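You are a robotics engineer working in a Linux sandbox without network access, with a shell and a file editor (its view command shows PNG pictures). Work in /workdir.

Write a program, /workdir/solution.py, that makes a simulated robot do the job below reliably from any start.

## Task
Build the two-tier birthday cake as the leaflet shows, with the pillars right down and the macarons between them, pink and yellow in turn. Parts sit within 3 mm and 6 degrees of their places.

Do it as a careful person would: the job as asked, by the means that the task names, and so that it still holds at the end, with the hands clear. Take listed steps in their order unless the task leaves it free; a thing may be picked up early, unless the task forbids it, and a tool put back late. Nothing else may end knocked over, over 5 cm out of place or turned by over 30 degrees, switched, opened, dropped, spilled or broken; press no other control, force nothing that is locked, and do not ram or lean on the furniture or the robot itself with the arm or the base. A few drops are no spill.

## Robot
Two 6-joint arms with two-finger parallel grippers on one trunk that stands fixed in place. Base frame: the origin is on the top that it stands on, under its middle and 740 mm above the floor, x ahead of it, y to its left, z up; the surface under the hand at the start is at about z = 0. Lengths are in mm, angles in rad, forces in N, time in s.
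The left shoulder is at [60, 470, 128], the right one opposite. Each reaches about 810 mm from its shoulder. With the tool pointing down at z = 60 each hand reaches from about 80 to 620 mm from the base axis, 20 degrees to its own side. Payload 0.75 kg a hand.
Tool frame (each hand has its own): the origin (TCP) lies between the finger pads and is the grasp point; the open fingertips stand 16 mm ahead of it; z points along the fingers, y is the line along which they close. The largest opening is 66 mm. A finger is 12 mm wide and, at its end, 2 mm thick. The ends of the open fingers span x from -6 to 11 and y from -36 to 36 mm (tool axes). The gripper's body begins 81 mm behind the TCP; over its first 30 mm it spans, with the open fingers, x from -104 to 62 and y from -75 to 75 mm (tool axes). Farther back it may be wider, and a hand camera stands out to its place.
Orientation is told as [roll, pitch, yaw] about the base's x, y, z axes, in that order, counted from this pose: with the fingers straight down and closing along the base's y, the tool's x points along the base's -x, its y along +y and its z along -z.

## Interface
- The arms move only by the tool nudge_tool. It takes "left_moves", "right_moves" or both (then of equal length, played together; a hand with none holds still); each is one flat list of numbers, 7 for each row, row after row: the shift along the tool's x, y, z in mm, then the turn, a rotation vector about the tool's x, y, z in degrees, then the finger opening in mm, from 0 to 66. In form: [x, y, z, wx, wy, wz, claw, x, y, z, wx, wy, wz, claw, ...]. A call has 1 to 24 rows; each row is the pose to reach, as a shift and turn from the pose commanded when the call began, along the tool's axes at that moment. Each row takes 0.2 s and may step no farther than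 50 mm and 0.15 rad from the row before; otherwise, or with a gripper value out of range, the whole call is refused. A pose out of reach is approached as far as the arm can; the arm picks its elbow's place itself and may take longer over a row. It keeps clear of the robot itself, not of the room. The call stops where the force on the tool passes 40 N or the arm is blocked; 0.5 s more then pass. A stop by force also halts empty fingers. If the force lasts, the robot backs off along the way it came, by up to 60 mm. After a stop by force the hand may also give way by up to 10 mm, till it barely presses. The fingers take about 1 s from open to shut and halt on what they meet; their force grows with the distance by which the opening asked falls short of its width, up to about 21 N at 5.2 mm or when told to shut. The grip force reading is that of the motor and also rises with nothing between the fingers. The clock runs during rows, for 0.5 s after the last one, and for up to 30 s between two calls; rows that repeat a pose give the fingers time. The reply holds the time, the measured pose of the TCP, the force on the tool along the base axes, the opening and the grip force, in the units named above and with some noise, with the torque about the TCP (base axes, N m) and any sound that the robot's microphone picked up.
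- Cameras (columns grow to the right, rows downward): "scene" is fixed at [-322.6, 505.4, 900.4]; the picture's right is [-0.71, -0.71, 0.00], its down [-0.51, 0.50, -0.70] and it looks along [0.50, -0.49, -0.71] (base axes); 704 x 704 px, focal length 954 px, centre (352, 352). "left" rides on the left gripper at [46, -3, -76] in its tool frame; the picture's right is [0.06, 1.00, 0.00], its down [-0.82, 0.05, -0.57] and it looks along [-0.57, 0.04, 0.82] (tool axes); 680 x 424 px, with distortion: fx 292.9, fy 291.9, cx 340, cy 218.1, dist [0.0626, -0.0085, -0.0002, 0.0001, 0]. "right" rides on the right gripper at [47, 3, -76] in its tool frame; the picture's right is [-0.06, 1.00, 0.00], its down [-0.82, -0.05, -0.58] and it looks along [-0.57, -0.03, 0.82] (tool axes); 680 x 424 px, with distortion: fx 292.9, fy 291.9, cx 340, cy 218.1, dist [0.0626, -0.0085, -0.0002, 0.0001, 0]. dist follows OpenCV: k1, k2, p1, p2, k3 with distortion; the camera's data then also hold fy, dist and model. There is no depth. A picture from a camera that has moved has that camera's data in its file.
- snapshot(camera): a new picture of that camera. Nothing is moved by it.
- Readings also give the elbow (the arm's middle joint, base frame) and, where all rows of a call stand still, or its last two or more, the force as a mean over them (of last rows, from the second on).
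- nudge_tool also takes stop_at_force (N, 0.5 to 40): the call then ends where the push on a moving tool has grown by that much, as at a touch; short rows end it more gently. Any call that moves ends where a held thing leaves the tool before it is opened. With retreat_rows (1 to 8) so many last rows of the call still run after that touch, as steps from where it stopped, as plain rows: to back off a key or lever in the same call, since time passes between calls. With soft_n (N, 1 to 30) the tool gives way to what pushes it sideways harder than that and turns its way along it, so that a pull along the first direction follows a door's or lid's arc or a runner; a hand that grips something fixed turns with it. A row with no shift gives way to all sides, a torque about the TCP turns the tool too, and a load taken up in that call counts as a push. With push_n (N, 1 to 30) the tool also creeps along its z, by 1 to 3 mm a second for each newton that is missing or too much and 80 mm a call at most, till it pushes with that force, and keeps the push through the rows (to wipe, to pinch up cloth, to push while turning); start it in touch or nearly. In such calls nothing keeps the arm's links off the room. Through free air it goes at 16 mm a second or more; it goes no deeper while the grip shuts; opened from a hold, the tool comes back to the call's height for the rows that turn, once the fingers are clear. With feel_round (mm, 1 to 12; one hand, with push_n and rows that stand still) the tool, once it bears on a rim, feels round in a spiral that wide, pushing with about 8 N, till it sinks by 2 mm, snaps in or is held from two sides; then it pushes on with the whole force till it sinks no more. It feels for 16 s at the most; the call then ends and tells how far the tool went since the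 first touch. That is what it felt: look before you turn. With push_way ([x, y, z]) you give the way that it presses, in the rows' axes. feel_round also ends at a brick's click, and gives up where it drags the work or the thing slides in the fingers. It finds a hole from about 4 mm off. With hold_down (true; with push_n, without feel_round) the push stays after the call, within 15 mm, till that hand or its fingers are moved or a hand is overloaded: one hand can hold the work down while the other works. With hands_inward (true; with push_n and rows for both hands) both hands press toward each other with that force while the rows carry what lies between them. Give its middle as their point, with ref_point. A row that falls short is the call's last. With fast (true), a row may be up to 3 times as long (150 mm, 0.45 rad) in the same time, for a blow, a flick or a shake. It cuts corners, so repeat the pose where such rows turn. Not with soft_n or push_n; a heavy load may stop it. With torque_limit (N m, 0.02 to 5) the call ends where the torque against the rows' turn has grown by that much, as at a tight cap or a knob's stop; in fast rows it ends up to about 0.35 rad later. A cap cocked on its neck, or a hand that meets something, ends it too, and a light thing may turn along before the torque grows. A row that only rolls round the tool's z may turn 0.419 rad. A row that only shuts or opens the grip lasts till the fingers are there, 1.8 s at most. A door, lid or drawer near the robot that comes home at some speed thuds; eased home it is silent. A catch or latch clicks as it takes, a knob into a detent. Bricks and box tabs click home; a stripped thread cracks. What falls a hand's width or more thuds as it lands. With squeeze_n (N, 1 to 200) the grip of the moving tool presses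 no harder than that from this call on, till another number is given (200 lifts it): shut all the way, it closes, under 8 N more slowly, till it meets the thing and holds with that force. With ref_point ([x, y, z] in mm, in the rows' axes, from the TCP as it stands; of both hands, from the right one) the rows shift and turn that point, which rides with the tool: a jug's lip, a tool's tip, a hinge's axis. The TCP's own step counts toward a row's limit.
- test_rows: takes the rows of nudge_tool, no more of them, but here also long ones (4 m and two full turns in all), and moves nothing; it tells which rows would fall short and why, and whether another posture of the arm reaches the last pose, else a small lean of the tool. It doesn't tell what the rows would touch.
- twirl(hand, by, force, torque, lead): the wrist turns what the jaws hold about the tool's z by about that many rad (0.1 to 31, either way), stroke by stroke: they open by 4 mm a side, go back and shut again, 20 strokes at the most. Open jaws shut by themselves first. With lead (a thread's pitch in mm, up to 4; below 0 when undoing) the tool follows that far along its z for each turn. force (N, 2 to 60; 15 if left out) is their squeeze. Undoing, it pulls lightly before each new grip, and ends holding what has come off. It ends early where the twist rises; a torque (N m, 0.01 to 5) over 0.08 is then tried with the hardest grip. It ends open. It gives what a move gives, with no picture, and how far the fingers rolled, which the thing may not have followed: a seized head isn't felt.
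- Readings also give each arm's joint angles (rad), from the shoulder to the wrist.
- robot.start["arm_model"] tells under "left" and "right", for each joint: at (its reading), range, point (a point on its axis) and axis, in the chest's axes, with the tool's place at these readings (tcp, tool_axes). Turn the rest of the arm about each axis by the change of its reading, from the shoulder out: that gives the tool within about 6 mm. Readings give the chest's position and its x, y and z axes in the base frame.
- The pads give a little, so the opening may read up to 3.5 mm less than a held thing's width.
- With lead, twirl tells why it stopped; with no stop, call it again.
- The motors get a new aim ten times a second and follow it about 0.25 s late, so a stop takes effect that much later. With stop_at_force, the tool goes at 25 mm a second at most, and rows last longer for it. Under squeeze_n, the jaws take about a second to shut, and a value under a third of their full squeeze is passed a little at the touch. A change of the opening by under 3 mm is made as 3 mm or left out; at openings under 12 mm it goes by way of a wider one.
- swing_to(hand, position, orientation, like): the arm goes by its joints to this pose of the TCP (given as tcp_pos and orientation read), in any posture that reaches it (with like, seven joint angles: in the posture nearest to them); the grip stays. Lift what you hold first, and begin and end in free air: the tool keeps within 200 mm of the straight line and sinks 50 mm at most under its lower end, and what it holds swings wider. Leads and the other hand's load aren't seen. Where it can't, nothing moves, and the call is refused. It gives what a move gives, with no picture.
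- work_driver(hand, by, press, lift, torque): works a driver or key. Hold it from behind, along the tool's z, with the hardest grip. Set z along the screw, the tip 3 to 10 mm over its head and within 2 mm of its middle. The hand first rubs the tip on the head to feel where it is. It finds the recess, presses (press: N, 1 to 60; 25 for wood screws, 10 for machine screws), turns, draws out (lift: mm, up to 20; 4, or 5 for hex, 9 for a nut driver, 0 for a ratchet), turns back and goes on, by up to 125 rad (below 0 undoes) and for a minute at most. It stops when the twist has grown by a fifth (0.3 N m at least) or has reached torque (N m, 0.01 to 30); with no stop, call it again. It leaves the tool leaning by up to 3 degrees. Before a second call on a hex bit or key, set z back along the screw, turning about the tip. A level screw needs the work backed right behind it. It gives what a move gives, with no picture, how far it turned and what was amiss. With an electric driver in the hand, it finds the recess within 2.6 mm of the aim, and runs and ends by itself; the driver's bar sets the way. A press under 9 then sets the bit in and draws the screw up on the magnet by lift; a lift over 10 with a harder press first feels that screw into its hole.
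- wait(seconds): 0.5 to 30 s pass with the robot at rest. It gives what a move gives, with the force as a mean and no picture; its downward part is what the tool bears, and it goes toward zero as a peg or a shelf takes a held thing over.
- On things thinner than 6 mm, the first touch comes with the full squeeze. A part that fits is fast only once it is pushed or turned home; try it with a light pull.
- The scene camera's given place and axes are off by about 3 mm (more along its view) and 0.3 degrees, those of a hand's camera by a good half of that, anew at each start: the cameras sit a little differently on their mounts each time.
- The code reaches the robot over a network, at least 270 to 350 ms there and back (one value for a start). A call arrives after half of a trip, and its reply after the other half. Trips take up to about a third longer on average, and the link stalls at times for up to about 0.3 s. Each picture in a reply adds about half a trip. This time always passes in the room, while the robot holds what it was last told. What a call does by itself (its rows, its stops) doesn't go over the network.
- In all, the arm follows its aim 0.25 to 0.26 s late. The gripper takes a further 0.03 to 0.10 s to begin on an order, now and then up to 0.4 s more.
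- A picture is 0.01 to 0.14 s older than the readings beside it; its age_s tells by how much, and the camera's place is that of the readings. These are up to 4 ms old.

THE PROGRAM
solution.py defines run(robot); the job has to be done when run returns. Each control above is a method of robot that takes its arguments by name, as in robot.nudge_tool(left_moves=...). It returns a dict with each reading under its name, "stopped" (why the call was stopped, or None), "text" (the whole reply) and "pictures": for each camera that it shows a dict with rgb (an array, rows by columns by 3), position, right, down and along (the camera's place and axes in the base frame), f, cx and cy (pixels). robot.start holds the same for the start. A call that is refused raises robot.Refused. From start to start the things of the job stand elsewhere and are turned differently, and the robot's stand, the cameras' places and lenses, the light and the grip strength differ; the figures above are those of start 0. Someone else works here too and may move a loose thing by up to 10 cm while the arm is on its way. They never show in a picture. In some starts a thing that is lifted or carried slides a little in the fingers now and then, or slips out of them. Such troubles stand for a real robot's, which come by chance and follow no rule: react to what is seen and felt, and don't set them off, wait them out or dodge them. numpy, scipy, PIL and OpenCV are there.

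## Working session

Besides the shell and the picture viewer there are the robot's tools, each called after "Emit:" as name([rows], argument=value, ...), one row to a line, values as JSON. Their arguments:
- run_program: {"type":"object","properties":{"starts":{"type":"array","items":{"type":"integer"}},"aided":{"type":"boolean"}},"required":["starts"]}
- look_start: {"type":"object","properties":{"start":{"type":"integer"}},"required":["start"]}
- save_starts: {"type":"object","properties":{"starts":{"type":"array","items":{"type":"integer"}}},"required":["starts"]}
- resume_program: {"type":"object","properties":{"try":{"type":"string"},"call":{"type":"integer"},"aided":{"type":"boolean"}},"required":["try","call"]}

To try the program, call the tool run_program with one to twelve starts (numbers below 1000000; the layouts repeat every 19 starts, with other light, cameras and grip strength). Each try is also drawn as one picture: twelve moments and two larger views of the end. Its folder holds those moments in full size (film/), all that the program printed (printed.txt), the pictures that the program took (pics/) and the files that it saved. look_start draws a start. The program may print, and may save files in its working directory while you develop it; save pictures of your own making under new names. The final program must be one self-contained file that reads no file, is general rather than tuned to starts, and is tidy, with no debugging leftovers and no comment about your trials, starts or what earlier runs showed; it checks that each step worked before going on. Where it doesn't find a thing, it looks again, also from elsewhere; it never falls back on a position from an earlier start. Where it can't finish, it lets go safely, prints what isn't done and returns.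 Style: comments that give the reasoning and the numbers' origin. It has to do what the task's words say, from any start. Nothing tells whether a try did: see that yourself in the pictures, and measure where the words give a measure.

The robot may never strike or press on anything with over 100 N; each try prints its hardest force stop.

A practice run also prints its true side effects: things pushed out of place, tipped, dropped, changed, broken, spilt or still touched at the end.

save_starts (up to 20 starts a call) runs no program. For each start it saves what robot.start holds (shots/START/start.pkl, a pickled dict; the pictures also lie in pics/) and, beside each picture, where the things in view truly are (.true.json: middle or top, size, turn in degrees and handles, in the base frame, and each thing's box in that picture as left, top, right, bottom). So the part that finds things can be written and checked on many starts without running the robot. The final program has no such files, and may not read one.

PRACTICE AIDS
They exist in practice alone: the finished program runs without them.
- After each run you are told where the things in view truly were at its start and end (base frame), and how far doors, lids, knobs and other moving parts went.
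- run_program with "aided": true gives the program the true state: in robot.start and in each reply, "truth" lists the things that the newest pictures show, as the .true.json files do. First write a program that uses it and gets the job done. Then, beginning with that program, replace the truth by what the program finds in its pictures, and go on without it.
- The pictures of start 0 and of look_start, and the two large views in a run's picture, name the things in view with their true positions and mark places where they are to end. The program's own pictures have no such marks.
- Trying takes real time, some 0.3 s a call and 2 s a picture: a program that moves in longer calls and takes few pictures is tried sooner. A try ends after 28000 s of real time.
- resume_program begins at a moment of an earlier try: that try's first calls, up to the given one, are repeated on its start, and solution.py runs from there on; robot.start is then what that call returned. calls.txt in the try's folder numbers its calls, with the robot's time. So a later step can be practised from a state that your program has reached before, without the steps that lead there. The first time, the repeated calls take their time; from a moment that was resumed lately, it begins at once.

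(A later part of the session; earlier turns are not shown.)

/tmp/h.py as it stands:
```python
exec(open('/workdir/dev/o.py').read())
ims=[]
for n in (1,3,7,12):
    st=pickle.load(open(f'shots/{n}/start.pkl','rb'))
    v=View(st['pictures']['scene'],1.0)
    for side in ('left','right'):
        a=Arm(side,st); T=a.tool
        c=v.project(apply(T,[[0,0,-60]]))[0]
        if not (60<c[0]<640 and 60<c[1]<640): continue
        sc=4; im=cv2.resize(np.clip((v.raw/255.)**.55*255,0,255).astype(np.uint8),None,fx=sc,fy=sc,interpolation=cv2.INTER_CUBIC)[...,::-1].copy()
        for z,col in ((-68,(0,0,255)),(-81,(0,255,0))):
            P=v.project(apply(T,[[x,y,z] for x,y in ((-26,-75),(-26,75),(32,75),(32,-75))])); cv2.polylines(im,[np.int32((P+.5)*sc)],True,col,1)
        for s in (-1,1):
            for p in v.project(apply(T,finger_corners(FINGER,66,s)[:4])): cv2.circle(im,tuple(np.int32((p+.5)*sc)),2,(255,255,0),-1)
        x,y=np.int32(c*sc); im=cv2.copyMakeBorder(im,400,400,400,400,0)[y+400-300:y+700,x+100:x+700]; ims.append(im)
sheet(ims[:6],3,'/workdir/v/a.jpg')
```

View /workdir/runs/086_start70021/film.png

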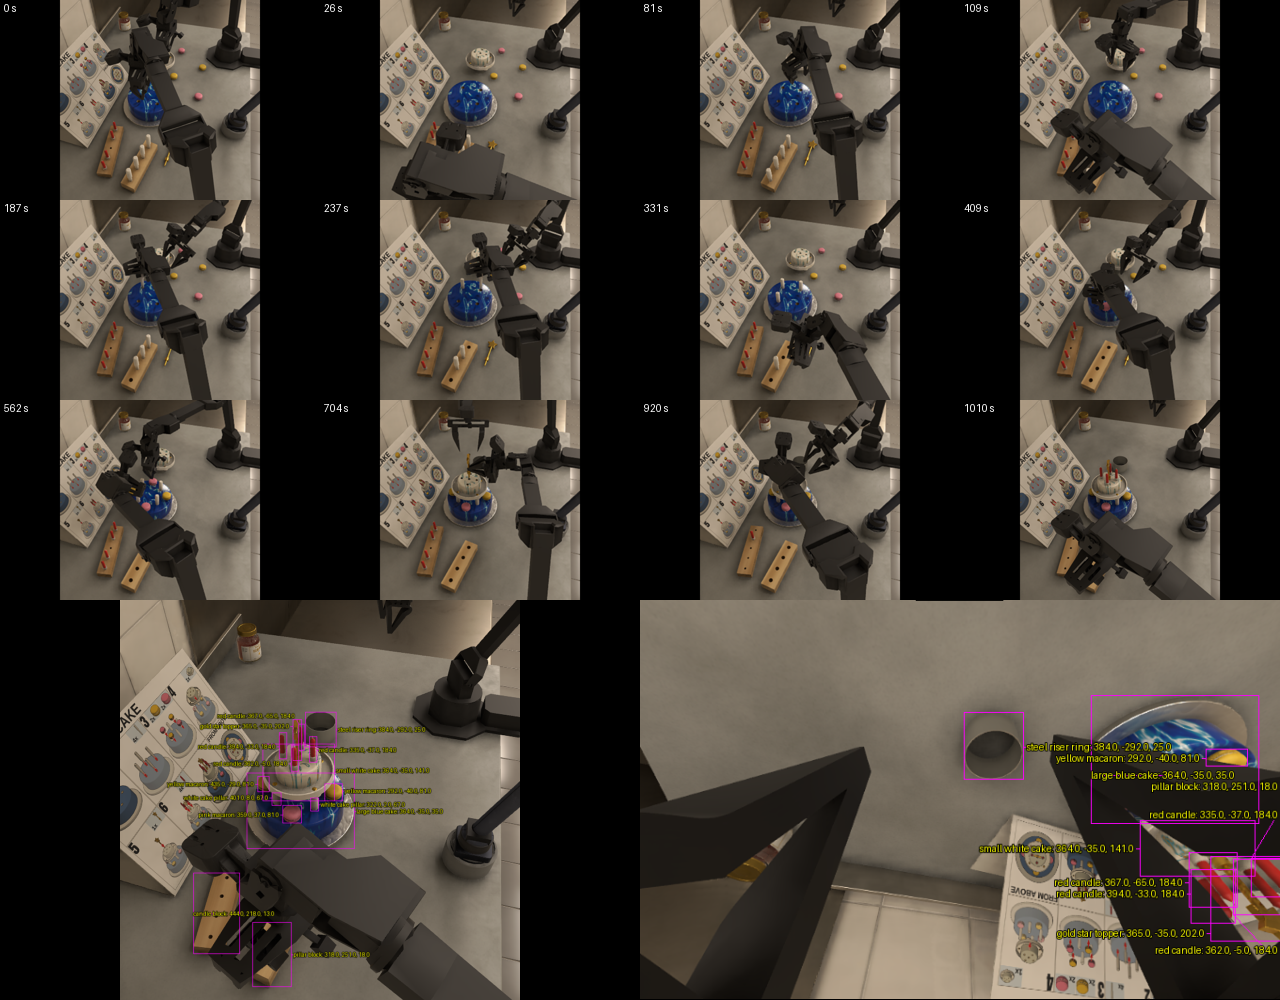

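```bash
cd /workdir && sed -n 1636,1900p solution.py
```

```text
# Handling
# ------------------------------------------------------------------------------------------------

# How far a part may sit from where it was gripped (mm and rad, in the tool's axes), and from where it
# was seen to have slipped to. The pads centre it in y.
AS_GRIPPED = np.array([0.6, 0.5, 0.6, 0.01, 0.01, 0.01])
AS_SLIPPED = np.array([2.5, 0.6, 2.5, 0.02, 0.06, 0.02])
WIDE_VIEW = (290, 340, 400)      # from this far a camera has all of a cake in its picture
NEAR_VIEW = (150, 190, 240, 300)
# N of squeeze. Cake and macarons dent from 7 N on, and the fingers yield only to 2 N more than their limit.
FULL_SQUEEZE, MACARON_SQUEEZE, LIFTING_SQUEEZE, CARRYING_SQUEEZE = 200.0, 4.0, 5.2, 6.2
LEAST_GAP = 0.35        # of a held part's width; pads and soft parts give, and the opening is read at the tips
CARRIED_SQUASH = 0.19   # the tier is this much lower while it hangs in the fingers, and springs back
# Guesses at how a part has slipped: its slide down and away from the camera (mm), its swing (rad), and the odds of that.
SLIPS = ((0, 0, 0, 0.85), (10, 0, 0, 0.85), (0, -8, 0, 0.7), (0, 8, 0, 0.7),
         *((slide, 0, swing, 0.7) for slide in (0, 10) for swing in (-0.3, 0.3)))
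# A drooping plate pries the fingers apart: they read LEVEL_GAP if it is level, and its rim is 20 mm deep in them.
LEVEL_GAP, DROOP_PER_MM = 10.3, 1 / 20


def in_hand(arm, local, spread):
    """Expects the held part at this pose in the tool's frame, but for a slide on the pads and a turn about them."""
    thing = arm.held
    thing.put(arm.tool @ local, arm, CARRIED_SQUASH * arm.keeps_level)
    thing.doubt(spread + np.eye(6)[3] * 0.05 * (thing.shape is TIER), arm.tool[:3, :3], apply(inverse(local), PAD))
    # It sinks most easily along itself, and the star can roll about its stick.
    thing.error.cov[2, 2] += 1.0
    thing.error.cov[5, 5] += 0.04 ** 2 * (thing.shape is STAR)
    return thing


def droop_in(arm):
    return DROOP_PER_MM * max(arm.read_gap - LEVEL_GAP, 0) * arm.keeps_level


def mismatch(thing, frame, seat):
    """How far a part's pose is from its seat: its middle sideways and upward in mm, and its turn in degrees."""
    offset, middle = inverse(seat) @ frame, UP * thing.shape.long / 2
    shift = apply(offset, middle) - middle
    twist = wrap(np.degrees(bearing(offset[:3, 0])), thing.shape.spin) if thing.shape.spin > 15 else 0
    return length(shift[:2]), shift[2], np.hypot(np.degrees(np.arccos(min(offset[2, 2], 1))), twist)


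def seat_on(base, seat):
    """A seat's pose in the base frame; it sinks with its base's squash."""
    return shifted(base.frame() @ seat, -UP * base.error.value[6] * (TIER_TOP - 8))


class Handler(Finder):
    """Takes parts and sets them down, looking at each step."""

    lift = None       # the tool's poses with which the tier was last lifted
    felt = None       # its pose in the tool's frame as the grip alone tells it
    droop = 0.0       # how far it hung down when that was last felt

    def choose_pick(self, things, seat, least=-np.inf, gone=()):
        """The part, the arm and the tool's pose that serve best to fill a seat, if their score is over `least`."""
        shape = things[0].shape
        grips = sorted(grips_of(shape), key=lambda grip: -firmness(shape, grip))
        room, rooms = self.room([*things, *gone]), {thing: self.room([thing, *gone]) for thing in things}
        found = (least, None)
        near, far = sorted(self.arms, key=lambda arm: length(arm.shoulder - things[0].place))
        for (arm, detour), grip in itertools.product(((near, 0), (far, 2)), grips):
            merit = firmness(shape, grip) - detour
            if found[0] < ENOUGH_GAP - 1.5 + merit:
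                setting = best_setting(arm, room, shape, seat, grip)[0]
                for thing in things if setting + merit > found[0] else ():
                    picking, tool = best_pick(arm, rooms[thing], thing, grip)
                    found = best([found, (min(setting, picking) + merit, (thing, arm, tool))])
        return found if found[1] else NONE

    def watch(self, arm, tools, targets, distances):
        """Posts the other hand's camera where it sees the targets from across this hand's own view.

        This hand will go through these poses meanwhile; the first is the one to be seen best.
        Returns the arms whose cameras see the work.
        """
        helper, targets = self.other(arm), np.atleast_2d(targets)
        busy = [arm.solve(tool, arm.angles) for tool in tools]
        own = heading(bearing(targets.mean(axis=0) - apply(tools[0], arm.camera[:3, 3])))
        helper.opening = WIDE_OPEN
        if self.post(helper, targets, lambda sight: 2 * abs(np.cross(sight, own)[2]) - 2 * abs(sight[2] + 0.6), distances, busy):
            return [arm, helper]
        return [arm]

    # Taking and letting go

    def close_in(self, arm, thing, grip, ways, eyes):
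        """Brings the open fingers around a part, with a look at it from each of these ways back."""
        # A rod's distance hardly shows from the side; that of its block and the other rods in it does.
        base = thing.holder if getattr(thing.holder, "shape", None) in BLOCKS else thing
        for way in ways:
            self.move(arm, backed(taking(thing, grip), way))
            doubt = 3.0 if way == ways[0] else 1.5
            group = [on_top(base, doubt, 0.01 * doubt * (base.shape.spin > 15 or is_lying(base.frame())))]
            group += [on_top(rod, 0.4) for rod in self.riders(base)]
            views = [self.look(eye, arm) for eye in eyes]
            # Far from the cake an arm may be 1.5 mm higher or lower than is thought; that must not pass for distance.
            views[0].error.cov[:3, :3] += np.outer(arm.tool[2, :3], arm.tool[2, :3]) * 1.5 ** 2
            if best_agreement(self.measure(views, group), thing) < BORNE_OUT:
                self.move(arm, backed(arm.tool, max(STAND_OFF - way, 1)))
                raise Trouble(f"the {thing.shape.name} is not where it was")
        tool = taking(thing, grip)
        self.move(arm, tool, step=8.0)
        miss = self.settle(arm, tool, PAD, sideways=1.2, upright=1.5, tries=6)
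        if length(miss) > 3.5:
            self.move(arm, backed(tool, STAND_OFF))
            raise Trouble(f"the fingers do not get around the {thing.shape.name}")

    def holds(self, arm, shape):
        return LEAST_GAP * shape.width < arm.read_gap < shape.width + 4

    def shut_on(self, arm, thing, squeeze):
        opening = arm.opening
        self.grip(arm, 0, squeeze_n=squeeze)
        if not self.holds(arm, thing.shape):
            self.grip(arm, WIDE_OPEN if thing.shape is TIER else opening)
            self.move(arm, backed(arm.tool, STAND_OFF), step=12.0)
            raise Trouble(f"the fingers did not get the {thing.shape.name}")
        # The pads have pushed it to their middle.
        local = inverse(arm.tool) @ thing.frame()
        aside = apply(local, apply(inverse(local), PAD) * UP)[1]
        thing.put(arm.tool @ shifted(local, [0, -aside, 0]), arm)
        arm.held, arm.hold = thing, (thing.local, AS_GRIPPED)

    def let_go(self, arm, holder=None):
        """Opens the fingers and draws them back; the part stays with its new holder."""
        thing, arm.held = arm.held, None
        if thing.holder is arm:
            thing.put(thing.frame(), holder)
        self.grip(arm, thing.shape.width + PLAY)
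        self.move(arm, backed(arm.tool, OFF_THE_PLATE if thing.shape is TIER else STAND_OFF), step=12.0)

    def note_slip(self, arm, views):
        """Tries whether the part fits the pictures clearly better at a clearly different spot in the fingers."""
        def trial(local, spread, reaches):
            tally = self.match(views, [in_hand(arm, local, spread)], reaches)
            for view in views:
                view.error.value = view.arm.bias.copy()
            count = sum(borne_out.sum() for _, borne_out in tally.values())
            return agreement(tally, thing), agreement(tally, thing) * np.sqrt(count)

        thing, (was, spread) = arm.held, arm.hold
        # The tier, white on a white wall, is easily mistaken; so that no mistake is handed on, guesses start afresh.
        start, down = self.felt if thing.shape is TIER else was, -arm.tool[2, :3] * [1, 0, 1]
        share, score = trial(was, spread, (8, 4, 2))
        found, points = (score, arm.hold), thing_balls(thing.shape)[:, :3]
        sights = np.array([unit(point - arm.camera[:3, 3]) for point in apply(was, points)])
        for slide, away, swing, odds in SLIPS:
            if share < (0.6 if swing or away else 0.85):
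                pivot = PAD + slide * down + away * unit(PAD - arm.camera[:3, 3])
                seen, score = trial(pose(pivot, turn([0, swing, 0])) @ pose(-PAD) @ start, 2 * AS_SLIPPED, (24, 12, 4, 2))
                # A change along the line of sight hardly shows, and is too easily imagined.
                if np.linalg.norm(np.cross(apply(thing.local, points) - apply(was, points), sights), axis=1).mean() < 2.0:
                    seen, odds = 0, 0.58
                share, found = max(share, seen), best([found, (odds * score, (thing.local, AS_SLIPPED))])
        arm.hold = found[1]

    def gauge(self, arm, eyes, others=()):
        """Measures how a part sits in the fingers, along with other things that are in view."""
        thing, views = arm.held, [self.look(eye, arm) for eye in eyes]
        if not self.holds(arm, thing.shape):
            raise Trouble(f"the {thing.shape.name} has slipped out")
        self.note_slip(arm, views)
        tally = self.measure(views, [in_hand(arm, *arm.hold), *others])
        if thing.shape is TIER:       # it keeps sinking a little
            arm.hold = (thing.local, AS_SLIPPED)
        if best_agreement(tally, thing) < 0.3:
            raise Trouble(f"the {thing.shape.name} is not to be seen in the fingers")
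        return tally

    def pick(self, arm, thing, tool):
        shape, grip = thing.shape, inverse(thing.frame()) @ tool
        self.rest(self.other(arm))
        # The fingers open as wide as leaves them no less room outside than inside.
        room = self.room([thing])
        arm.opening = shape.width + max((18, 14, PLAY), key=lambda play: min(
            play / 2, room.gap(moved(raised(tool), hand_balls(shape.width + play))) + 1))
        self.travel(arm, backed(tool, LOOK_OFF))
        self.close_in(arm, thing, grip, (LOOK_OFF, STAND_OFF, 14.0), [arm])
        rise = 12 if is_lying(thing.frame()) or not shape.spike else shape.spike + 14
        self.shut_on(arm, thing, FULL_SQUEEZE if shape in RODS else MACARON_SQUEEZE)
        if not self.move(arm, shifted(arm.tool, UP * rise), step=10.0):
            raise Trouble(f"the {shape.name} did not come up")
        self.gauge(arm, [arm])

    def pick_tier(self, seat):
        tier = self.tier
        if tier not in self.things or self.cake not in self.things:
            raise Trouble("a cake is not to be seen")
        room = self.room([tier])
        choices = [(best_carrying(arm, room, tier.frame(), seat), arm) for arm in self.arms]
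        (_, grip), arm = max(choices, key=lambda choice: choice[0][0] - 0.005 * length(choice[1].shoulder - tier.place))
        if grip is None:
            raise Trouble("neither hand can bring the top tier to its place")
        lift = lifting(tier.frame() @ grip)
        self.rest(self.other(arm))
        arm.opening = WIDE_OPEN
        self.travel(arm, backed(lift[0], 70))
        eyes = self.watch(arm, [lift[0], lift[-1]], tier.place + UP * 52, WIDE_VIEW)
        self.close_in(arm, tier, inverse(tier.frame()) @ lift[0], (70, OFF_THE_PLATE), eyes)
        self.lift = lifting(tier.frame() @ grip)
        self.lift_tier(arm)
        self.felt, self.droop, arm.hold = inverse(grip), 0.0, (inverse(grip), AS_SLIPPED)
        self.feel_droop(arm)
        self.gauge(arm, eyes)
        return arm

    def lift_tier(self, arm):
        """Takes the tier off its ring, from where the open fingers are around it."""
        # Closing fingers may jump on by 3 mm at the touch, which would crush a plate that lies flat in them. So they
        # first tip it up loosely; then such a jump only lifts its far side.
        self.grip(arm, LOOSE_ON_PLATE, squeeze_n=LIFTING_SQUEEZE)
        self.move(arm, self.lift[1], step=3.0)
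        self.shut_on(arm, self.tier, LIFTING_SQUEEZE)
        self.take(self.robot.wait(seconds=1.0))
        self.roll(arm, [2])
        # Now it pries at them with about 6.3 N. Under a limit near to that they neither close in nor yield to a jolt.
        self.grip(arm, 0, squeeze_n=CARRYING_SQUEEZE)
        self.roll(arm, [3])

    def roll(self, arm, stages):
        """Goes through stages of the tier's lift. Its rolling rim can pass for a slip, which stops a call."""
        for stage in stages:
            for _ in range(3):
                if self.move(arm, self.lift[stage], step=2.0):
                    break

    def feel_droop(self, arm):
        """Follows how the tier hangs in the fingers by how far it has pried them apart."""
        if droop_in(arm) > MOST_DROOP or not self.holds(arm, TIER):
            raise Trouble("the top tier is not held well")
        hinge = arm.tool[:3, :3].T @ np.cross(UP, arm.tool[:3, 2])
        sinking = pose(PAD, turn(hinge * (droop_in(arm) - self.droop))) @ pose(-PAD)
        self.felt, self.droop, arm.hold = sinking @ self.felt, droop_in(arm), (sinking @ arm.hold[0], AS_SLIPPED)
        self.tier.put(arm.tool @ arm.hold[0], arm, CARRIED_SQUASH)

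    def carry(self, arm, *corners):
        """Moves the tier a short way at a time, so that it is felt in time if it sags."""
        for corner in corners:
            start = arm.tool
            for part in np.linspace(0, 1, int(span(start, corner) / 80) + 2)[1:]:
                if not self.move(arm, between(start, corner, part), step=10.0):
                    raise Trouble(f"the {arm.side} arm was held up on its way")
                self.feel_droop(arm)

    def put_back(self, arm):
        """Undoes the tier's lift."""
        # It slides out by about 3 mm as it is lifted, and has to come down with all its sockets outside the ring.
        lift = self.lift = [backed(tool, 3) for tool in self.lift]
        if length((arm.tool - lift[-1])[:2, 3]) > 15:
            self.rest(self.other(arm), priority=False)
            self.move(arm, *high_way(arm.tool, lift[-1], droop_in(arm)), step=8.0)
        self.roll(arm, (3, 2, 1))
        arm.held = None
        self.tier.put(shifted(self.riser.frame(), UP * RISER_TOP), squash=0.02)
        self.tier.may_lean = True       # the ring may have been dragged to under one of its sockets
        self.grip(arm, LOOSE_ON_PLATE)
        self.move(arm, lift[0], step=3.0)
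        self.grip(arm, WIDE_OPEN)
        # The lower finger has to be well clear of the plate, or it would drag it along.
        clear = shifted(lift[0], -1.5 * UP)
        self.settle(arm, clear, PAD, sideways=3.0, upright=1.0, tries=4)
        self.move(arm, backed(clear, 70), step=8.0)
```

```bash
cd /workdir && head -5 runs/086_start70021/calls.txt | cut -c1-400; grep -n "squeeze" runs/086_start70021/calls.txt | cut -c1-260 | tail -40; ls dev | tr '\n' ' '
```

```text
1 0.9 s swing_to
2 2.0 s swing_to
3 5.2 s nudge_tool
4 7.9 s nudge_tool
5 10.6 s nudge_tool
a1.py a10.py a11.py a12.py a13.py a14.py a15.py a16.py a17.py a18.py a19.py a2.py a20.py a3.py a4.py a5.py a6.py a60.py a7.py a8.py a9.py ana.py arg.txt b1.py b2.py b3.py b4.py b5.py b6.py b7.py b8.py bench.py bshow.py c1.py c2.py cb.py crop.py cyc.py cyc2.py dry.py dry2.py dry3.py dry4.py dry5.py dry6.py dry7.py dry8.py dry_041.txt dry_a.txt dry_b.txt dv.py e1.py e10.py e11.py e12.py e2.py e20.py e21.py e22.py e23.py e24.py e25.py e26.py e27.py e28.py e29.py e3.py e30.py e31.py e32.py e33.py e34.py e35.py e36.py e37.py e38.py e39.py e4.py e40.py e5.py e6.py e7.py e8.py e9.py ends084.png f1.py f2.py f3.py f4.py f5.py f6.py f7.py f8.py fits.py full.py g1.py g2.py h.py h1.py h2.py h3.py h4.py lay.py lint.py m082.py m084.py m086.py meas.py mont.py o.py r154.py r154b.py res.py resid.py resume.txt rp.py show.sh solution_078.py solution_082.py solution_084.py sq.sh src_031 src_032 src_033 src_035 src_041 src_049 src_064 src_067 src_071 src_078 src_082 src_084 sub.py sv.py t0.py t1.py t2.py tlog.py tr.py verdict.py w.py w1.py w2.py xlib.py 
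```

```bash
cd /workdir && cat dev/sq.sh; echo ----; cat dev/cyc2.py | head -70; echo ----; cat dev/full.py | head -90; echo ---; cat build.sh; ls runs/086_start70021/pics | wc -l; ls *.md notes* 2>/dev/null
```

```text
for d in /workdir/runs/$1_*; do echo -n "${d##*/}: "; grep -h "STATE \(after\|start\)" $d/dbg.txt | sed 's/.*squash \([-0-9.]*\).*/\1/' | tr '\n' ' '; grep -h "PICK tier" $d/dbg.txt | awk '{printf " way %.0f roll %s", $5,$6}'; echo; done
----
def cycles(S,R,arm,tier,lift,modes):
    take=S.take; trace=[]
    def logged(reply):
        out=take(reply); trace.append('%.1f/%.1f%s'%(arm.read_gap,arm.squeeze,'!'*bool(reply['stopped']))); return out
    S.take=logged
    def true(): return R.truth['small white cake'][0]
    def centre(): return np.array(true()['centre'])*[1,1,0]
    c0=centre(); lift0=lift
    for mode in modes:
        phi,lims,step=mode[:3]
        lift=[shifted(t,centre()-c0) for t in lift0]
        def rolled(a): return lift[0]@pose(PAD*[.5,0,0],about_z(np.radians(a)))@pose(-PAD*[.5,0,0])
        S.move(arm,rolled(phi),step=8.0); miss=S.settle(arm,rolled(phi),PAD,sideways=1.2,upright=1.5,tries=4); trace.clear()
        S.grip(arm,0,squeeze_n=lims[0]); trace.append('t%d'%true()['tilt']); S.grip(arm,0)
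        trace.append('UN')
        for k,lim in enumerate(lims[1:]):
            S.move(arm,rolled(phi*(1-(k+1)/len(lims[1:]))),step=step,squeeze_n=lim); trace.append('t%d'%true()['tilt'])
        S.grip(arm,0)
        dbg('CYC',mode,'dz %.1f'%-miss[2],' '.join(trace),true()['centre'],'low %.1f'%(moved(rolled(phi),HAND_BALLS)@[0,0,1,-1]).min())
        S.grip(arm,OPEN_FOR_PLATE,squeeze_n=200)
    S.take=take
----
SETBACKS=4
def run(robot):
    R=Spy(robot); S=Builder(R)
    try: S.build(); S.leave()
    except Exception: dbg(traceback.format_exc()); print(traceback.format_exc()[-500:])
    dbg('END call',R.n,'t',R.t,keep(S))
---
#!/bin/sh
# build.sh            -> final solution.py from src (dbg lines stripped)
# build.sh dev/x.py   -> src + dev harness + experiment
cd /workdir
if [ -z "$1" ]; then cat src/*.py | grep -v '^ *dbg(' > solution.py; else cat src/*.py dev/h.py "$@" > solution.py; fi
python3 -c "import ast;ast.parse(open('/workdir/solution.py').read())" && wc -l solution.py
404
```

```bash
cd /workdir && awk '{print}' runs/086_start70021/calls.txt | sed -n 285,380p | tr '\n' ';'; ls runs/086_start70021/pics | grep png | sed -n 150,215p | tr '\n' ' '
```

```text
285 524.0 s nudge_tool;286 528.0 s nudge_tool;287 529.0 s nudge_tool;288 529.3 s snapshot;289 531.3 s nudge_tool;290 531.6 s snapshot;291 533.5 s nudge_tool;292 534.0 s snapshot;293 535.8 s nudge_tool;294 538.1 s nudge_tool;295 539.7 s nudge_tool;296 540.0 s snapshot;297 545.0 s nudge_tool;298 545.3 s snapshot;299 548.2 s nudge_tool;300 552.3 s nudge_tool;301 552.7 s snapshot;302 553.1 s snapshot;303 555.4 s nudge_tool;304 556.4 s nudge_tool;305 557.4 s nudge_tool;306 557.7 s snapshot;307 558.2 s snapshot;308 560.1 s nudge_tool;309 562.2 s nudge_tool;310 562.5 s snapshot;311 563.0 s snapshot;312 567.0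 s nudge_tool;313 569.1 s nudge_tool;314 569.5 s snapshot;315 573.7 s nudge_tool;316 574.0 s snapshot;317 577.9 s nudge_tool;318 581.5 s nudge_tool;319 581.9 s snapshot;320 586.1 s nudge_tool;321 586.4 s snapshot;322 593.5 s nudge_tool;323 597.9 s nudge_tool;324 599.0 s nudge_tool;325 599.4 s snapshot;326 599.8 s snapshot;327 601.8 s nudge_tool;328 602.1 s snapshot;329 602.6 s snapshot;330 605.0 s nudge_tool;331 609.3 s nudge_tool;332 612.0 s nudge_tool;333 613.4 s nudge_tool;334 615.3 s wait;335 618.9 s nudge_tool;336 619.9 s nudge_tool;337 623.8 s nudge_tool;338 624.2 s snapshot;339 624.7 s snapshot;340 629.7 s nudge_tool;341 632.6 s nudge_tool;342 635.3 s nudge_tool;343 637.9 s nudge_tool;344 640.6 s nudge_tool;345 643.4 s nudge_tool;346 645.3 s nudge_tool;347 648.4 s nudge_tool;348 648.8 s snapshot;349 649.2 s snapshot;350 651.9 s nudge_tool;351 652.2 s snapshot;352 652.7 s snapshot;353 655.4 s nudge_tool;354 656.4 s nudge_tool;355 656.7 s snapshot;356 657.3 s snapshot;357 659.6 s nudge_tool;358 661.4 s nudge_tool;359 661.8 s snapshot;360 662.3 s snapshot;361 668.8 s nudge_tool;362 673.2 s nudge_tool;363 676.2 s nudge_tool;364 677.3 s nudge_tool;365 677.6 s snapshot;366 679.7 s nudge_tool;367 680.1 s snapshot;368 681.9 s nudge_tool;369 682.3 s snapshot;370 684.2 s nudge_tool;371 685.6 s nudge_tool;372 687.3 s nudge_tool;373 687.7 s snapshot;374 692.5 s nudge_tool;375 696.3 s nudge_tool;376 700.2 s nudge_tool;377 700.5 s snapshot;378 701.0 s snapshot;379 703.1 s nudge_tool;380 703.5 s snapshot;441_left.png 443_left.png 448_left.png 451_left.png 452_right.png 455_left.png 456_right.png 463_left.png 464_right.png 470_left.png 472_left.png 474_left.png 480_left.png 484_left.png 485_right.png 487_left.png 488_right.png 496_left.png 497_right.png 501_right.png 503_right.png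 505_right.png 509_right.png 512_right.png 513_left.png 516_right.png 517_left.png 525_right.png 526_left.png 532_left.png 534_left.png 536_left.png 540_left.png 544_left.png 545_right.png 549_left.png 550_right.png 557_left.png 558_right.png 562_left.png 564_left.png 566_left.png 570_left.png 573_left.png 574_right.png 577_left.png 578_right.png 585_left.png 586_right.png 589_left.png 591_left.png 594_right.png 596_right.png 
```

```bash
cd /workdir; sed -n 1,80p dev/h.py; grep -h -i "dent" -r runs/*/printed.txt | sort | uniq -c | head
```

```text
# ---- dev harness ----
import pickle, time, traceback, os, re
COUNT={'white cake pillar':4,'red candle':4,'pink macaron':2,'yellow macaron':2}
PICS={}
np.set_printoptions(suppress=True,linewidth=220,precision=2)
def dbg(*a):
    with open('dbg.txt','a') as f: print(*a,file=f)
class Spy:
    """wraps robot: keeps all replies and truth"""
    def __init__(s,r): s.r=r; s.start=r.start; s.Refused=r.Refused; s.truth={}; s.all={}; s.hands={}; s.seen={}; s.log=[]; s.t=0; s.note(r.start); s.n=0
    def note(s,o):
        names={t['name'] for t in o.get('truth',[])}
        for n in names:
            new=[t for t in o['truth'] if t['name']==n]
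            for t in new:
                old=s.all.setdefault(n,[]); c=np.array(t['centre'],float)
                near=min([length(c-u) for u in old] or [0])
                hands=min([length(c-h) for h in s.hands.values()] or [999])
                if near>3 and hands>75 and (len(old)>=COUNT.get(n,1)): dbg('   ~~MOVED',n,c,'by %.0f'%near,'call',getattr(s,'n',0))
                if near>3 or not old: old.append(c)
            s.truth[n]=new
        for k in ('left','right'):
            if k+'_tcp_pos' in o: s.hands[k]=np.array(o[k+'_tcp_pos'])
        for l in o.get('text','').split('\n'):
            if l and not l.startswith(('time_s','left_','right_','chest','truth')):
                key=re.sub(r'[-\d.]+','#',l)[:60]
                if s.seen.get(key,0)<3: dbg('   ~~TEXT',getattr(s,'n',0),l[:300])
                s.seen[key]=s.seen.get(key,0)+1
        s.t=o.get('time_s',s.t)
    def near(s,thing):
        nm={'pillar':'white cake pillar','candle':'red candle','star':'gold star topper','top tier':'small white cake'}.get(thing.shape.name,thing.shape.name)
        T=s.truth.get(nm)
        if not T: return ''
        c=apply(thing.frame(),[0,0,getattr(thing.shape,'long',38 if nm[0]=='s' else 21)/2]); t=min(T,key=lambda t:length(np.array(t['centre'])-c))
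        return 'TRUE %s tilt %s yaw %s est-true %s'%(t['centre'],t['tilt'],t['yaw'],np.round(c-t['centre'],1))
    def __getattr__(s,n):
        f=getattr(s.r,n)
        def g(**k):
            o=f(**k); s.note(o); s.n+=1; s.last=o
            if n=='snapshot':
                rgb=o['pictures'][k['camera']]['rgb']; nm='p%04d.png'%s.n; cv2.imwrite(nm,rgb[...,::-1],[16,1]); PICS[id(rgb)]=(nm,rgb)
                while len(PICS)>40: PICS.pop(next(iter(PICS)))
            return o
        return g
def eye(arm,target,dist,yaw,lean,pixel=(340,130)):
    ax=tool_axes(yaw,lean); cam=arm.camera
    ray=cam[:3,:3]@unit([(pixel[0]-340)/292,(pixel[1]-218)/292,1])
    return pose(np.array(target)-ax@(cam[:3,3]+ray*dist),ax)
def rep(B,arm,goal,tag):
    T=arm.tool
    dbg('%-10s %s t%.1f miss'%(tag,arm.side[0],B.robot.t),T[:3,3]-goal[:3,3],np.degrees(turn_of(T[:3,:3]@goal[:3,:3].T)),'dq',(arm.angles-arm.solve(goal,arm.angles))*1e3,'q',arm.angles,'gap',arm.gap)
def table_gain(view):
    px=view.raw[:130].reshape(-1,3).astype(float)
    return px
def dump(obj,name):
    class P(pickle.Pickler):
        def persistent_id(s,o):
            if isinstance(o,type) and globals().get(o.__name__) is o and o.__module__==Unknown.__module__: return o.__name__
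            if isinstance(o,Spy) or type(o).__name__=='function' and '<locals>' in o.__qualname__: return 'None'
            if isinstance(o,np.ndarray) and id(o) in PICS: return 'pic:'+PICS[id(o)][0]
            if isinstance(o,np.ndarray) and o.dtype==np.float32 and o.ndim==3 and o.shape[0]==424: return 'None'
            if isinstance(o,np.ndarray) and o.dtype==np.uint8 and o.shape==(424,680): return ('mask',cv2.imencode('.png',o)[1].tobytes())
            if isinstance(o,Shape) and SHAPES.get(o.name) is o: return 'shape:'+o.name
            if type(o).__name__=='Robot': return 'None'
    with open(name,'wb') as f: P(f).dump(obj)
def load(name):
    class U(pickle.Unpickler):
        def persistent_load(s,n):
            if isinstance(n,tuple): return cv2.imdecode(np.frombuffer(n[1],np.uint8),0)
            if n.startswith('pic:'): return cv2.imread(os.path.dirname(name)+'/'+n[4:])[...,::-1].copy()
            return SHAPES.get(n[6:]) if n.startswith("shape:") else globals().get(n)
    with open(name,'rb') as f: return U(f).load()

SHAPES={s.name:s for s in [*globals().values(),*MACARONS.values()] if isinstance(s,Shape)}
LOG=[]
_fit=fit
_measure=Scene.measure
def _logged(S,views,things,*a,**k):
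    ta=_measure(S,views,things,*a,**k)
    try:
```

```bash
cd /workdir && cmp solution.py dev/solution_084.py && cat > solution.py <<'E'
def run(robot):
    s = robot.start
    print({k: s[k] for k in s if k.startswith("right_") and k[6:] in ("opening", "gripper_force", "tcp_pos", "orientation", "contact_force")}, s.get("stopped"))
    print([(t["name"], t["centre"], t.get("tilt"), t.get("size")) for t in s.get("truth", []) if "small" in t["name"]])
E
```

```text
(no output)
```

Emit:
resume_program(try="086_start70021", call=333, aided=true)

```text
start 70021: the program ran to its end; ended at 614 s after 0 calls; force stops 0; side effects: tc upper is still touched; picture: runs/087_start70021/film.png
truly, at the start (base frame, mm): large blue cake middle [364.0, -35.0, 35.0], turned -86.0 degrees; white cake pillar middle [331.0, 317.0, 59.0], turned -101.0 degrees; white cake pillar middle [323.0, 272.0, 59.0], turned -101.0 degrees; white cake pillar middle [314.0, 228.0, 59.0], turned -101.0 degrees; white cake pillar middle [306.0, 184.0, 59.0], turned -101.0 degrees; pink macaron middle [164.0, -135.0, 11.0], turned -165.0 degrees; yellow macaron middle [301.0, -239.0, 11.0], turned -99.0 degrees; pink macaron middle [303.0, -451.0, 11.0], turned -94.0 degrees; yellow macaron middle [172.0, -341.0, 11.0], turned -64.0 degrees; small white cake middle [384.0, -292.0, 69.0], turned -96.0 degrees; red candle middle [432.0, 297.0, 45.0], turned -82.0 degrees; red candle middle [438.0, 257.0, 45.0], turned -82.0 degrees; red candle middle [450.0, 178.0, 45.0], turned -82.0 degrees; red candle middle [455.0, 139.0, 45.0], turned -82.0 degrees; gold star topper middle [230.0, 171.0, 6.0], turned -5.0 degrees; pillar block middle [318.0, 250.0, 18.0],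 turned -101.0 degrees
truly, at the end (base frame, mm): large blue cake middle [364.0, -35.0, 35.0], turned -86.0 degrees; white cake pillar middle [406.0, -72.0, 67.0], turned -86.0 degrees; white cake pillar middle [322.0, 2.0, 67.0], turned -146.0 degrees; white cake pillar middle [401.0, 8.0, 67.0], turned 93.0 degrees; white cake pillar middle [327.0, -77.0, 67.0], turned 109.0 degrees; pink macaron middle [359.0, 37.0, 81.0], turned -176.0 degrees; yellow macaron middle [292.0, -40.0, 81.0], turned -65.0 degrees; pink macaron middle [370.0, -107.0, 81.0], turned -90.0 degrees; yellow macaron middle [435.0, -29.0, 81.0], turned 135.0 degrees; small white cake middle [388.0, -294.0, 75.0], turned -94.0 degrees; red candle middle [432.0, 297.0, 45.0], turned -82.0 degrees; red candle middle [438.0, 257.0, 45.0], turned -82.0 degrees; red candle middle [450.0, 178.0, 45.0], turned -82.0 degrees; red candle middle [455.0, 139.0, 45.0], turned -82.0 degrees; gold star topper middle [230.0, 171.0, 6.0], turned -5.0 degrees; steel riser ring middle [384.0, -292.0, 25.0], turned -96.0 degrees
{'right_tcp_pos': [331.9, -284.4, 84.9], 'right_orientation': [-1.471, 0.042, 1.463], 'right_contact_force': [-0.4, 0.0, -0.1], 'right_opening': 12.7, 'right_gripper_force': 4.5} None
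[('small white cake', [388.0, -294.0, 75.0], 11, [144.0, 144.0, 54.0])]
```

Emit:
resume_program(try="086_start70021", call=337, aided=true)

```text
start 70021: the program ran to its end; ended at 624 s after 0 calls; force stops 0; side effects: tc upper is still touched; picture: runs/088_start70021/film.png
truly, at the start (base frame, mm): large blue cake middle [364.0, -35.0, 35.0], turned -86.0 degrees; white cake pillar middle [331.0, 317.0, 59.0], turned -101.0 degrees; white cake pillar middle [323.0, 272.0, 59.0], turned -101.0 degrees; white cake pillar middle [314.0, 228.0, 59.0], turned -101.0 degrees; white cake pillar middle [306.0, 184.0, 59.0], turned -101.0 degrees; pink macaron middle [164.0, -135.0, 11.0], turned -165.0 degrees; yellow macaron middle [301.0, -239.0, 11.0], turned -99.0 degrees; pink macaron middle [303.0, -451.0, 11.0], turned -94.0 degrees; yellow macaron middle [172.0, -341.0, 11.0], turned -64.0 degrees; small white cake middle [384.0, -292.0, 69.0], turned -96.0 degrees; red candle middle [432.0, 297.0, 45.0], turned -82.0 degrees; red candle middle [438.0, 257.0, 45.0], turned -82.0 degrees; red candle middle [450.0, 178.0, 45.0], turned -82.0 degrees; red candle middle [455.0, 139.0, 45.0], turned -82.0 degrees; gold star topper middle [230.0, 171.0, 6.0], turned -5.0 degrees; pillar block middle [318.0, 250.0, 18.0], turned -101.0 degrees
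truly, at the end (base frame, mm): large blue cake middle [364.0, -35.0, 35.0], turned -86.0 degrees; white cake pillar middle [406.0, -72.0, 67.0], turned -86.0 degrees; white cake pillar middle [322.0, 2.0, 67.0], turned -146.0 degrees; white cake pillar middle [401.0, 8.0, 67.0], turned 93.0 degrees; white cake pillar middle [327.0, -77.0, 67.0], turned 109.0 degrees; pink macaron middle [359.0, 37.0, 81.0], turned -176.0 degrees; yellow macaron middle [292.0, -40.0, 81.0], turned -65.0 degrees; pink macaron middle [370.0, -107.0, 81.0], turned -90.0 degrees; yellow macaron middle [435.0, -29.0, 81.0], turned 135.0 degrees; small white cake middle [389.0, -290.0, 101.0], turned -94.0 degrees; red candle middle [432.0, 297.0, 45.0], turned -82.0 degrees; red candle middle [438.0, 257.0, 45.0], turned -82.0 degrees; red candle middle [450.0, 178.0, 45.0], turned -82.0 degrees; red candle middle [455.0, 139.0, 45.0], turned -82.0 degrees; gold star topper middle [230.0, 171.0, 6.0], turned -5.0 degrees; steel riser ring middle [384.0, -292.0, 25.0], turned -96.0 degrees
{'right_tcp_pos': [330.8, -280.4, 103.3], 'right_orientation': [-1.616, 0.037, 1.466], 'right_contact_force': [-0.6, 0.0, -1.4], 'right_opening': 11.4, 'right_gripper_force': 7.0} None
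[('small white cake', [389.0, -290.0, 101.0], 5, [144.0, 144.0, 54.0])]
```

Emit:
resume_program(try="086_start70021", call=347, aided=true)

```text
start 70021: the program ran to its end; ended at 649 s after 0 calls; force stops 0; side effects: tc upper is still touched; picture: runs/089_start70021/film.png
truly, at the start (base frame, mm): large blue cake middle [364.0, -35.0, 35.0], turned -86.0 degrees; white cake pillar middle [331.0, 317.0, 59.0], turned -101.0 degrees; white cake pillar middle [323.0, 272.0, 59.0], turned -101.0 degrees; white cake pillar middle [314.0, 228.0, 59.0], turned -101.0 degrees; white cake pillar middle [306.0, 184.0, 59.0], turned -101.0 degrees; pink macaron middle [164.0, -135.0, 11.0], turned -165.0 degrees; yellow macaron middle [301.0, -239.0, 11.0], turned -99.0 degrees; pink macaron middle [303.0, -451.0, 11.0], turned -94.0 degrees; yellow macaron middle [172.0, -341.0, 11.0], turned -64.0 degrees; small white cake middle [384.0, -292.0, 69.0], turned -96.0 degrees; red candle middle [432.0, 297.0, 45.0], turned -82.0 degrees; red candle middle [438.0, 257.0, 45.0], turned -82.0 degrees; red candle middle [450.0, 178.0, 45.0], turned -82.0 degrees; red candle middle [455.0, 139.0, 45.0], turned -82.0 degrees; gold star topper middle [230.0, 171.0, 6.0], turned -5.0 degrees; pillar block middle [318.0, 250.0, 18.0], turned -101.0 degrees
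truly, at the end (base frame, mm): large blue cake middle [364.0, -35.0, 35.0], turned -86.0 degrees; white cake pillar middle [406.0, -72.0, 67.0], turned -86.0 degrees; white cake pillar middle [322.0, 2.0, 67.0], turned -146.0 degrees; white cake pillar middle [401.0, 8.0, 67.0], turned 93.0 degrees; white cake pillar middle [327.0, -77.0, 67.0], turned 109.0 degrees; pink macaron middle [359.0, 37.0, 81.0], turned -176.0 degrees; yellow macaron middle [292.0, -40.0, 81.0], turned -65.0 degrees; yellow macaron middle [435.0, -29.0, 81.0], turned 135.0 degrees; small white cake middle [365.0, -35.0, 160.0], turned -86.0 degrees; red candle middle [432.0, 297.0, 45.0], turned -82.0 degrees; red candle middle [438.0, 257.0, 45.0], turned -82.0 degrees; red candle middle [450.0, 178.0, 45.0], turned -82.0 degrees; red candle middle [455.0, 139.0, 45.0], turned -82.0 degrees; gold star topper middle [230.0, 171.0, 6.0], turned -5.0 degrees; steel riser ring middle [384.0, -292.0, 25.0], turned -96.0 degrees; pillar block middle [318.0, 251.0, 18.0], turned -100.0 degrees
{'right_tcp_pos': [306.4, -40.4, 153.7], 'right_orientation': [-1.695, 0.039, 1.573], 'right_contact_force': [-0.6, -1.6, -1.8], 'right_opening': 11.6, 'right_gripper_force': 7.1} None
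[('small white cake', [365.0, -35.0, 160.0], 0, [144.0, 144.0, 54.0])]
```

Emit:
resume_program(try="086_start70021", call=360, aided=true)

```text
start 70021: the program ran to its end; ended at 663 s after 0 calls; force stops 0; side effects: none; picture: runs/090_start70021/film.png
truly, at the start (base frame, mm): large blue cake middle [364.0, -35.0, 35.0], turned -86.0 degrees; white cake pillar middle [331.0, 317.0, 59.0], turned -101.0 degrees; white cake pillar middle [323.0, 272.0, 59.0], turned -101.0 degrees; white cake pillar middle [314.0, 228.0, 59.0], turned -101.0 degrees; white cake pillar middle [306.0, 184.0, 59.0], turned -101.0 degrees; pink macaron middle [164.0, -135.0, 11.0], turned -165.0 degrees; yellow macaron middle [301.0, -239.0, 11.0], turned -99.0 degrees; pink macaron middle [303.0, -451.0, 11.0], turned -94.0 degrees; yellow macaron middle [172.0, -341.0, 11.0], turned -64.0 degrees; small white cake middle [384.0, -292.0, 69.0], turned -96.0 degrees; red candle middle [432.0, 297.0, 45.0], turned -82.0 degrees; red candle middle [438.0, 257.0, 45.0], turned -82.0 degrees; red candle middle [450.0, 178.0, 45.0], turned -82.0 degrees; red candle middle [455.0, 139.0, 45.0], turned -82.0 degrees; gold star topper middle [230.0, 171.0, 6.0], turned -5.0 degrees; pillar block middle [318.0, 250.0, 18.0], turned -101.0 degrees
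truly, at the end (base frame, mm): large blue cake middle [364.0, -35.0, 35.0], turned -86.0 degrees; white cake pillar middle [322.0, 2.0, 67.0], turned -146.0 degrees; white cake pillar middle [401.0, 8.0, 67.0], turned 93.0 degrees; white cake pillar middle [327.0, -77.0, 67.0], turned 109.0 degrees; pink macaron middle [359.0, 37.0, 81.0], turned -176.0 degrees; yellow macaron middle [292.0, -40.0, 81.0], turned -65.0 degrees; yellow macaron middle [435.0, -29.0, 81.0], turned 135.0 degrees; small white cake middle [364.0, -35.0, 141.0], turned -86.0 degrees; red candle middle [432.0, 297.0, 45.0], turned -82.0 degrees; red candle middle [438.0, 257.0, 45.0], turned -82.0 degrees; red candle middle [450.0, 178.0, 45.0], turned -82.0 degrees; red candle middle [455.0, 139.0, 45.0], turned -82.0 degrees; gold star topper middle [230.0, 171.0, 6.0], turned -5.0 degrees; steel riser ring middle [384.0, -292.0, 25.0], turned -96.0 degrees; pillar block middle [318.0, 251.0, 18.0], turned -100.0 degrees; candle block middle [444.0, 218.0, 13.0], turned -82.0 degrees
{'right_tcp_pos': [273.6, -39.2, 135.5], 'right_orientation': [-1.714, 0.054, 1.583], 'right_contact_force': [0.0, 0.8, -1.3], 'right_opening': 25.5, 'right_gripper_force': 0.0} None
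[('small white cake', [364.0, -35.0, 141.0], 0, [144.0, 144.0, 54.0])]
```

Emit:
resume_program(try="086_start70021", call=361, aided=true)

```text
start 70021: the program ran to its end; ended at 669 s after 0 calls; force stops 0; side effects: none; picture: runs/091_start70021/film.png
truly, at the start (base frame, mm): large blue cake middle [364.0, -35.0, 35.0], turned -86.0 degrees; white cake pillar middle [331.0, 317.0, 59.0], turned -101.0 degrees; white cake pillar middle [323.0, 272.0, 59.0], turned -101.0 degrees; white cake pillar middle [314.0, 228.0, 59.0], turned -101.0 degrees; white cake pillar middle [306.0, 184.0, 59.0], turned -101.0 degrees; pink macaron middle [164.0, -135.0, 11.0], turned -165.0 degrees; yellow macaron middle [301.0, -239.0, 11.0], turned -99.0 degrees; pink macaron middle [303.0, -451.0, 11.0], turned -94.0 degrees; yellow macaron middle [172.0, -341.0, 11.0], turned -64.0 degrees; small white cake middle [384.0, -292.0, 69.0], turned -96.0 degrees; red candle middle [432.0, 297.0, 45.0], turned -82.0 degrees; red candle middle [438.0, 257.0, 45.0], turned -82.0 degrees; red candle middle [450.0, 178.0, 45.0], turned -82.0 degrees; red candle middle [455.0, 139.0, 45.0], turned -82.0 degrees; gold star topper middle [230.0, 171.0, 6.0], turned -5.0 degrees; pillar block middle [318.0, 250.0, 18.0], turned -101.0 degrees
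truly, at the end (base frame, mm): large blue cake middle [364.0, -35.0, 35.0], turned -86.0 degrees; white cake pillar middle [322.0, 2.0, 67.0], turned -146.0 degrees; white cake pillar middle [401.0, 8.0, 67.0], turned 93.0 degrees; pink macaron middle [359.0, 37.0, 81.0], turned -176.0 degrees; yellow macaron middle [292.0, -40.0, 81.0], turned -65.0 degrees; yellow macaron middle [435.0, -29.0, 81.0], turned 135.0 degrees; small white cake middle [364.0, -35.0, 141.0], turned -86.0 degrees; red candle middle [432.0, 297.0, 45.0], turned -82.0 degrees; red candle middle [438.0, 257.0, 45.0], turned -82.0 degrees; red candle middle [450.0, 178.0, 45.0], turned -82.0 degrees; red candle middle [455.0, 139.0, 45.0], turned -82.0 degrees; gold star topper middle [230.0, 171.0, 6.0], turned -5.0 degrees; steel riser ring middle [384.0, -292.0, 25.0], turned -96.0 degrees; pillar block middle [318.0, 251.0, 18.0], turned -100.0 degrees; candle block middle [444.0, 218.0, 13.0], turned -82.0 degrees; cake leaflet middle [622.0, 15.0, 133.0], turned -93.0 degrees
{'right_tcp_pos': [355.5, -257.3, 239.4], 'right_orientation': [-1.107, 0.049, 0.852], 'right_contact_force': [0.4, 2.3, 0.2], 'right_opening': 25.5, 'right_gripper_force': 0.0} None
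[('small white cake', [364.0, -35.0, 141.0], 0, [144.0, 144.0, 54.0])]
```

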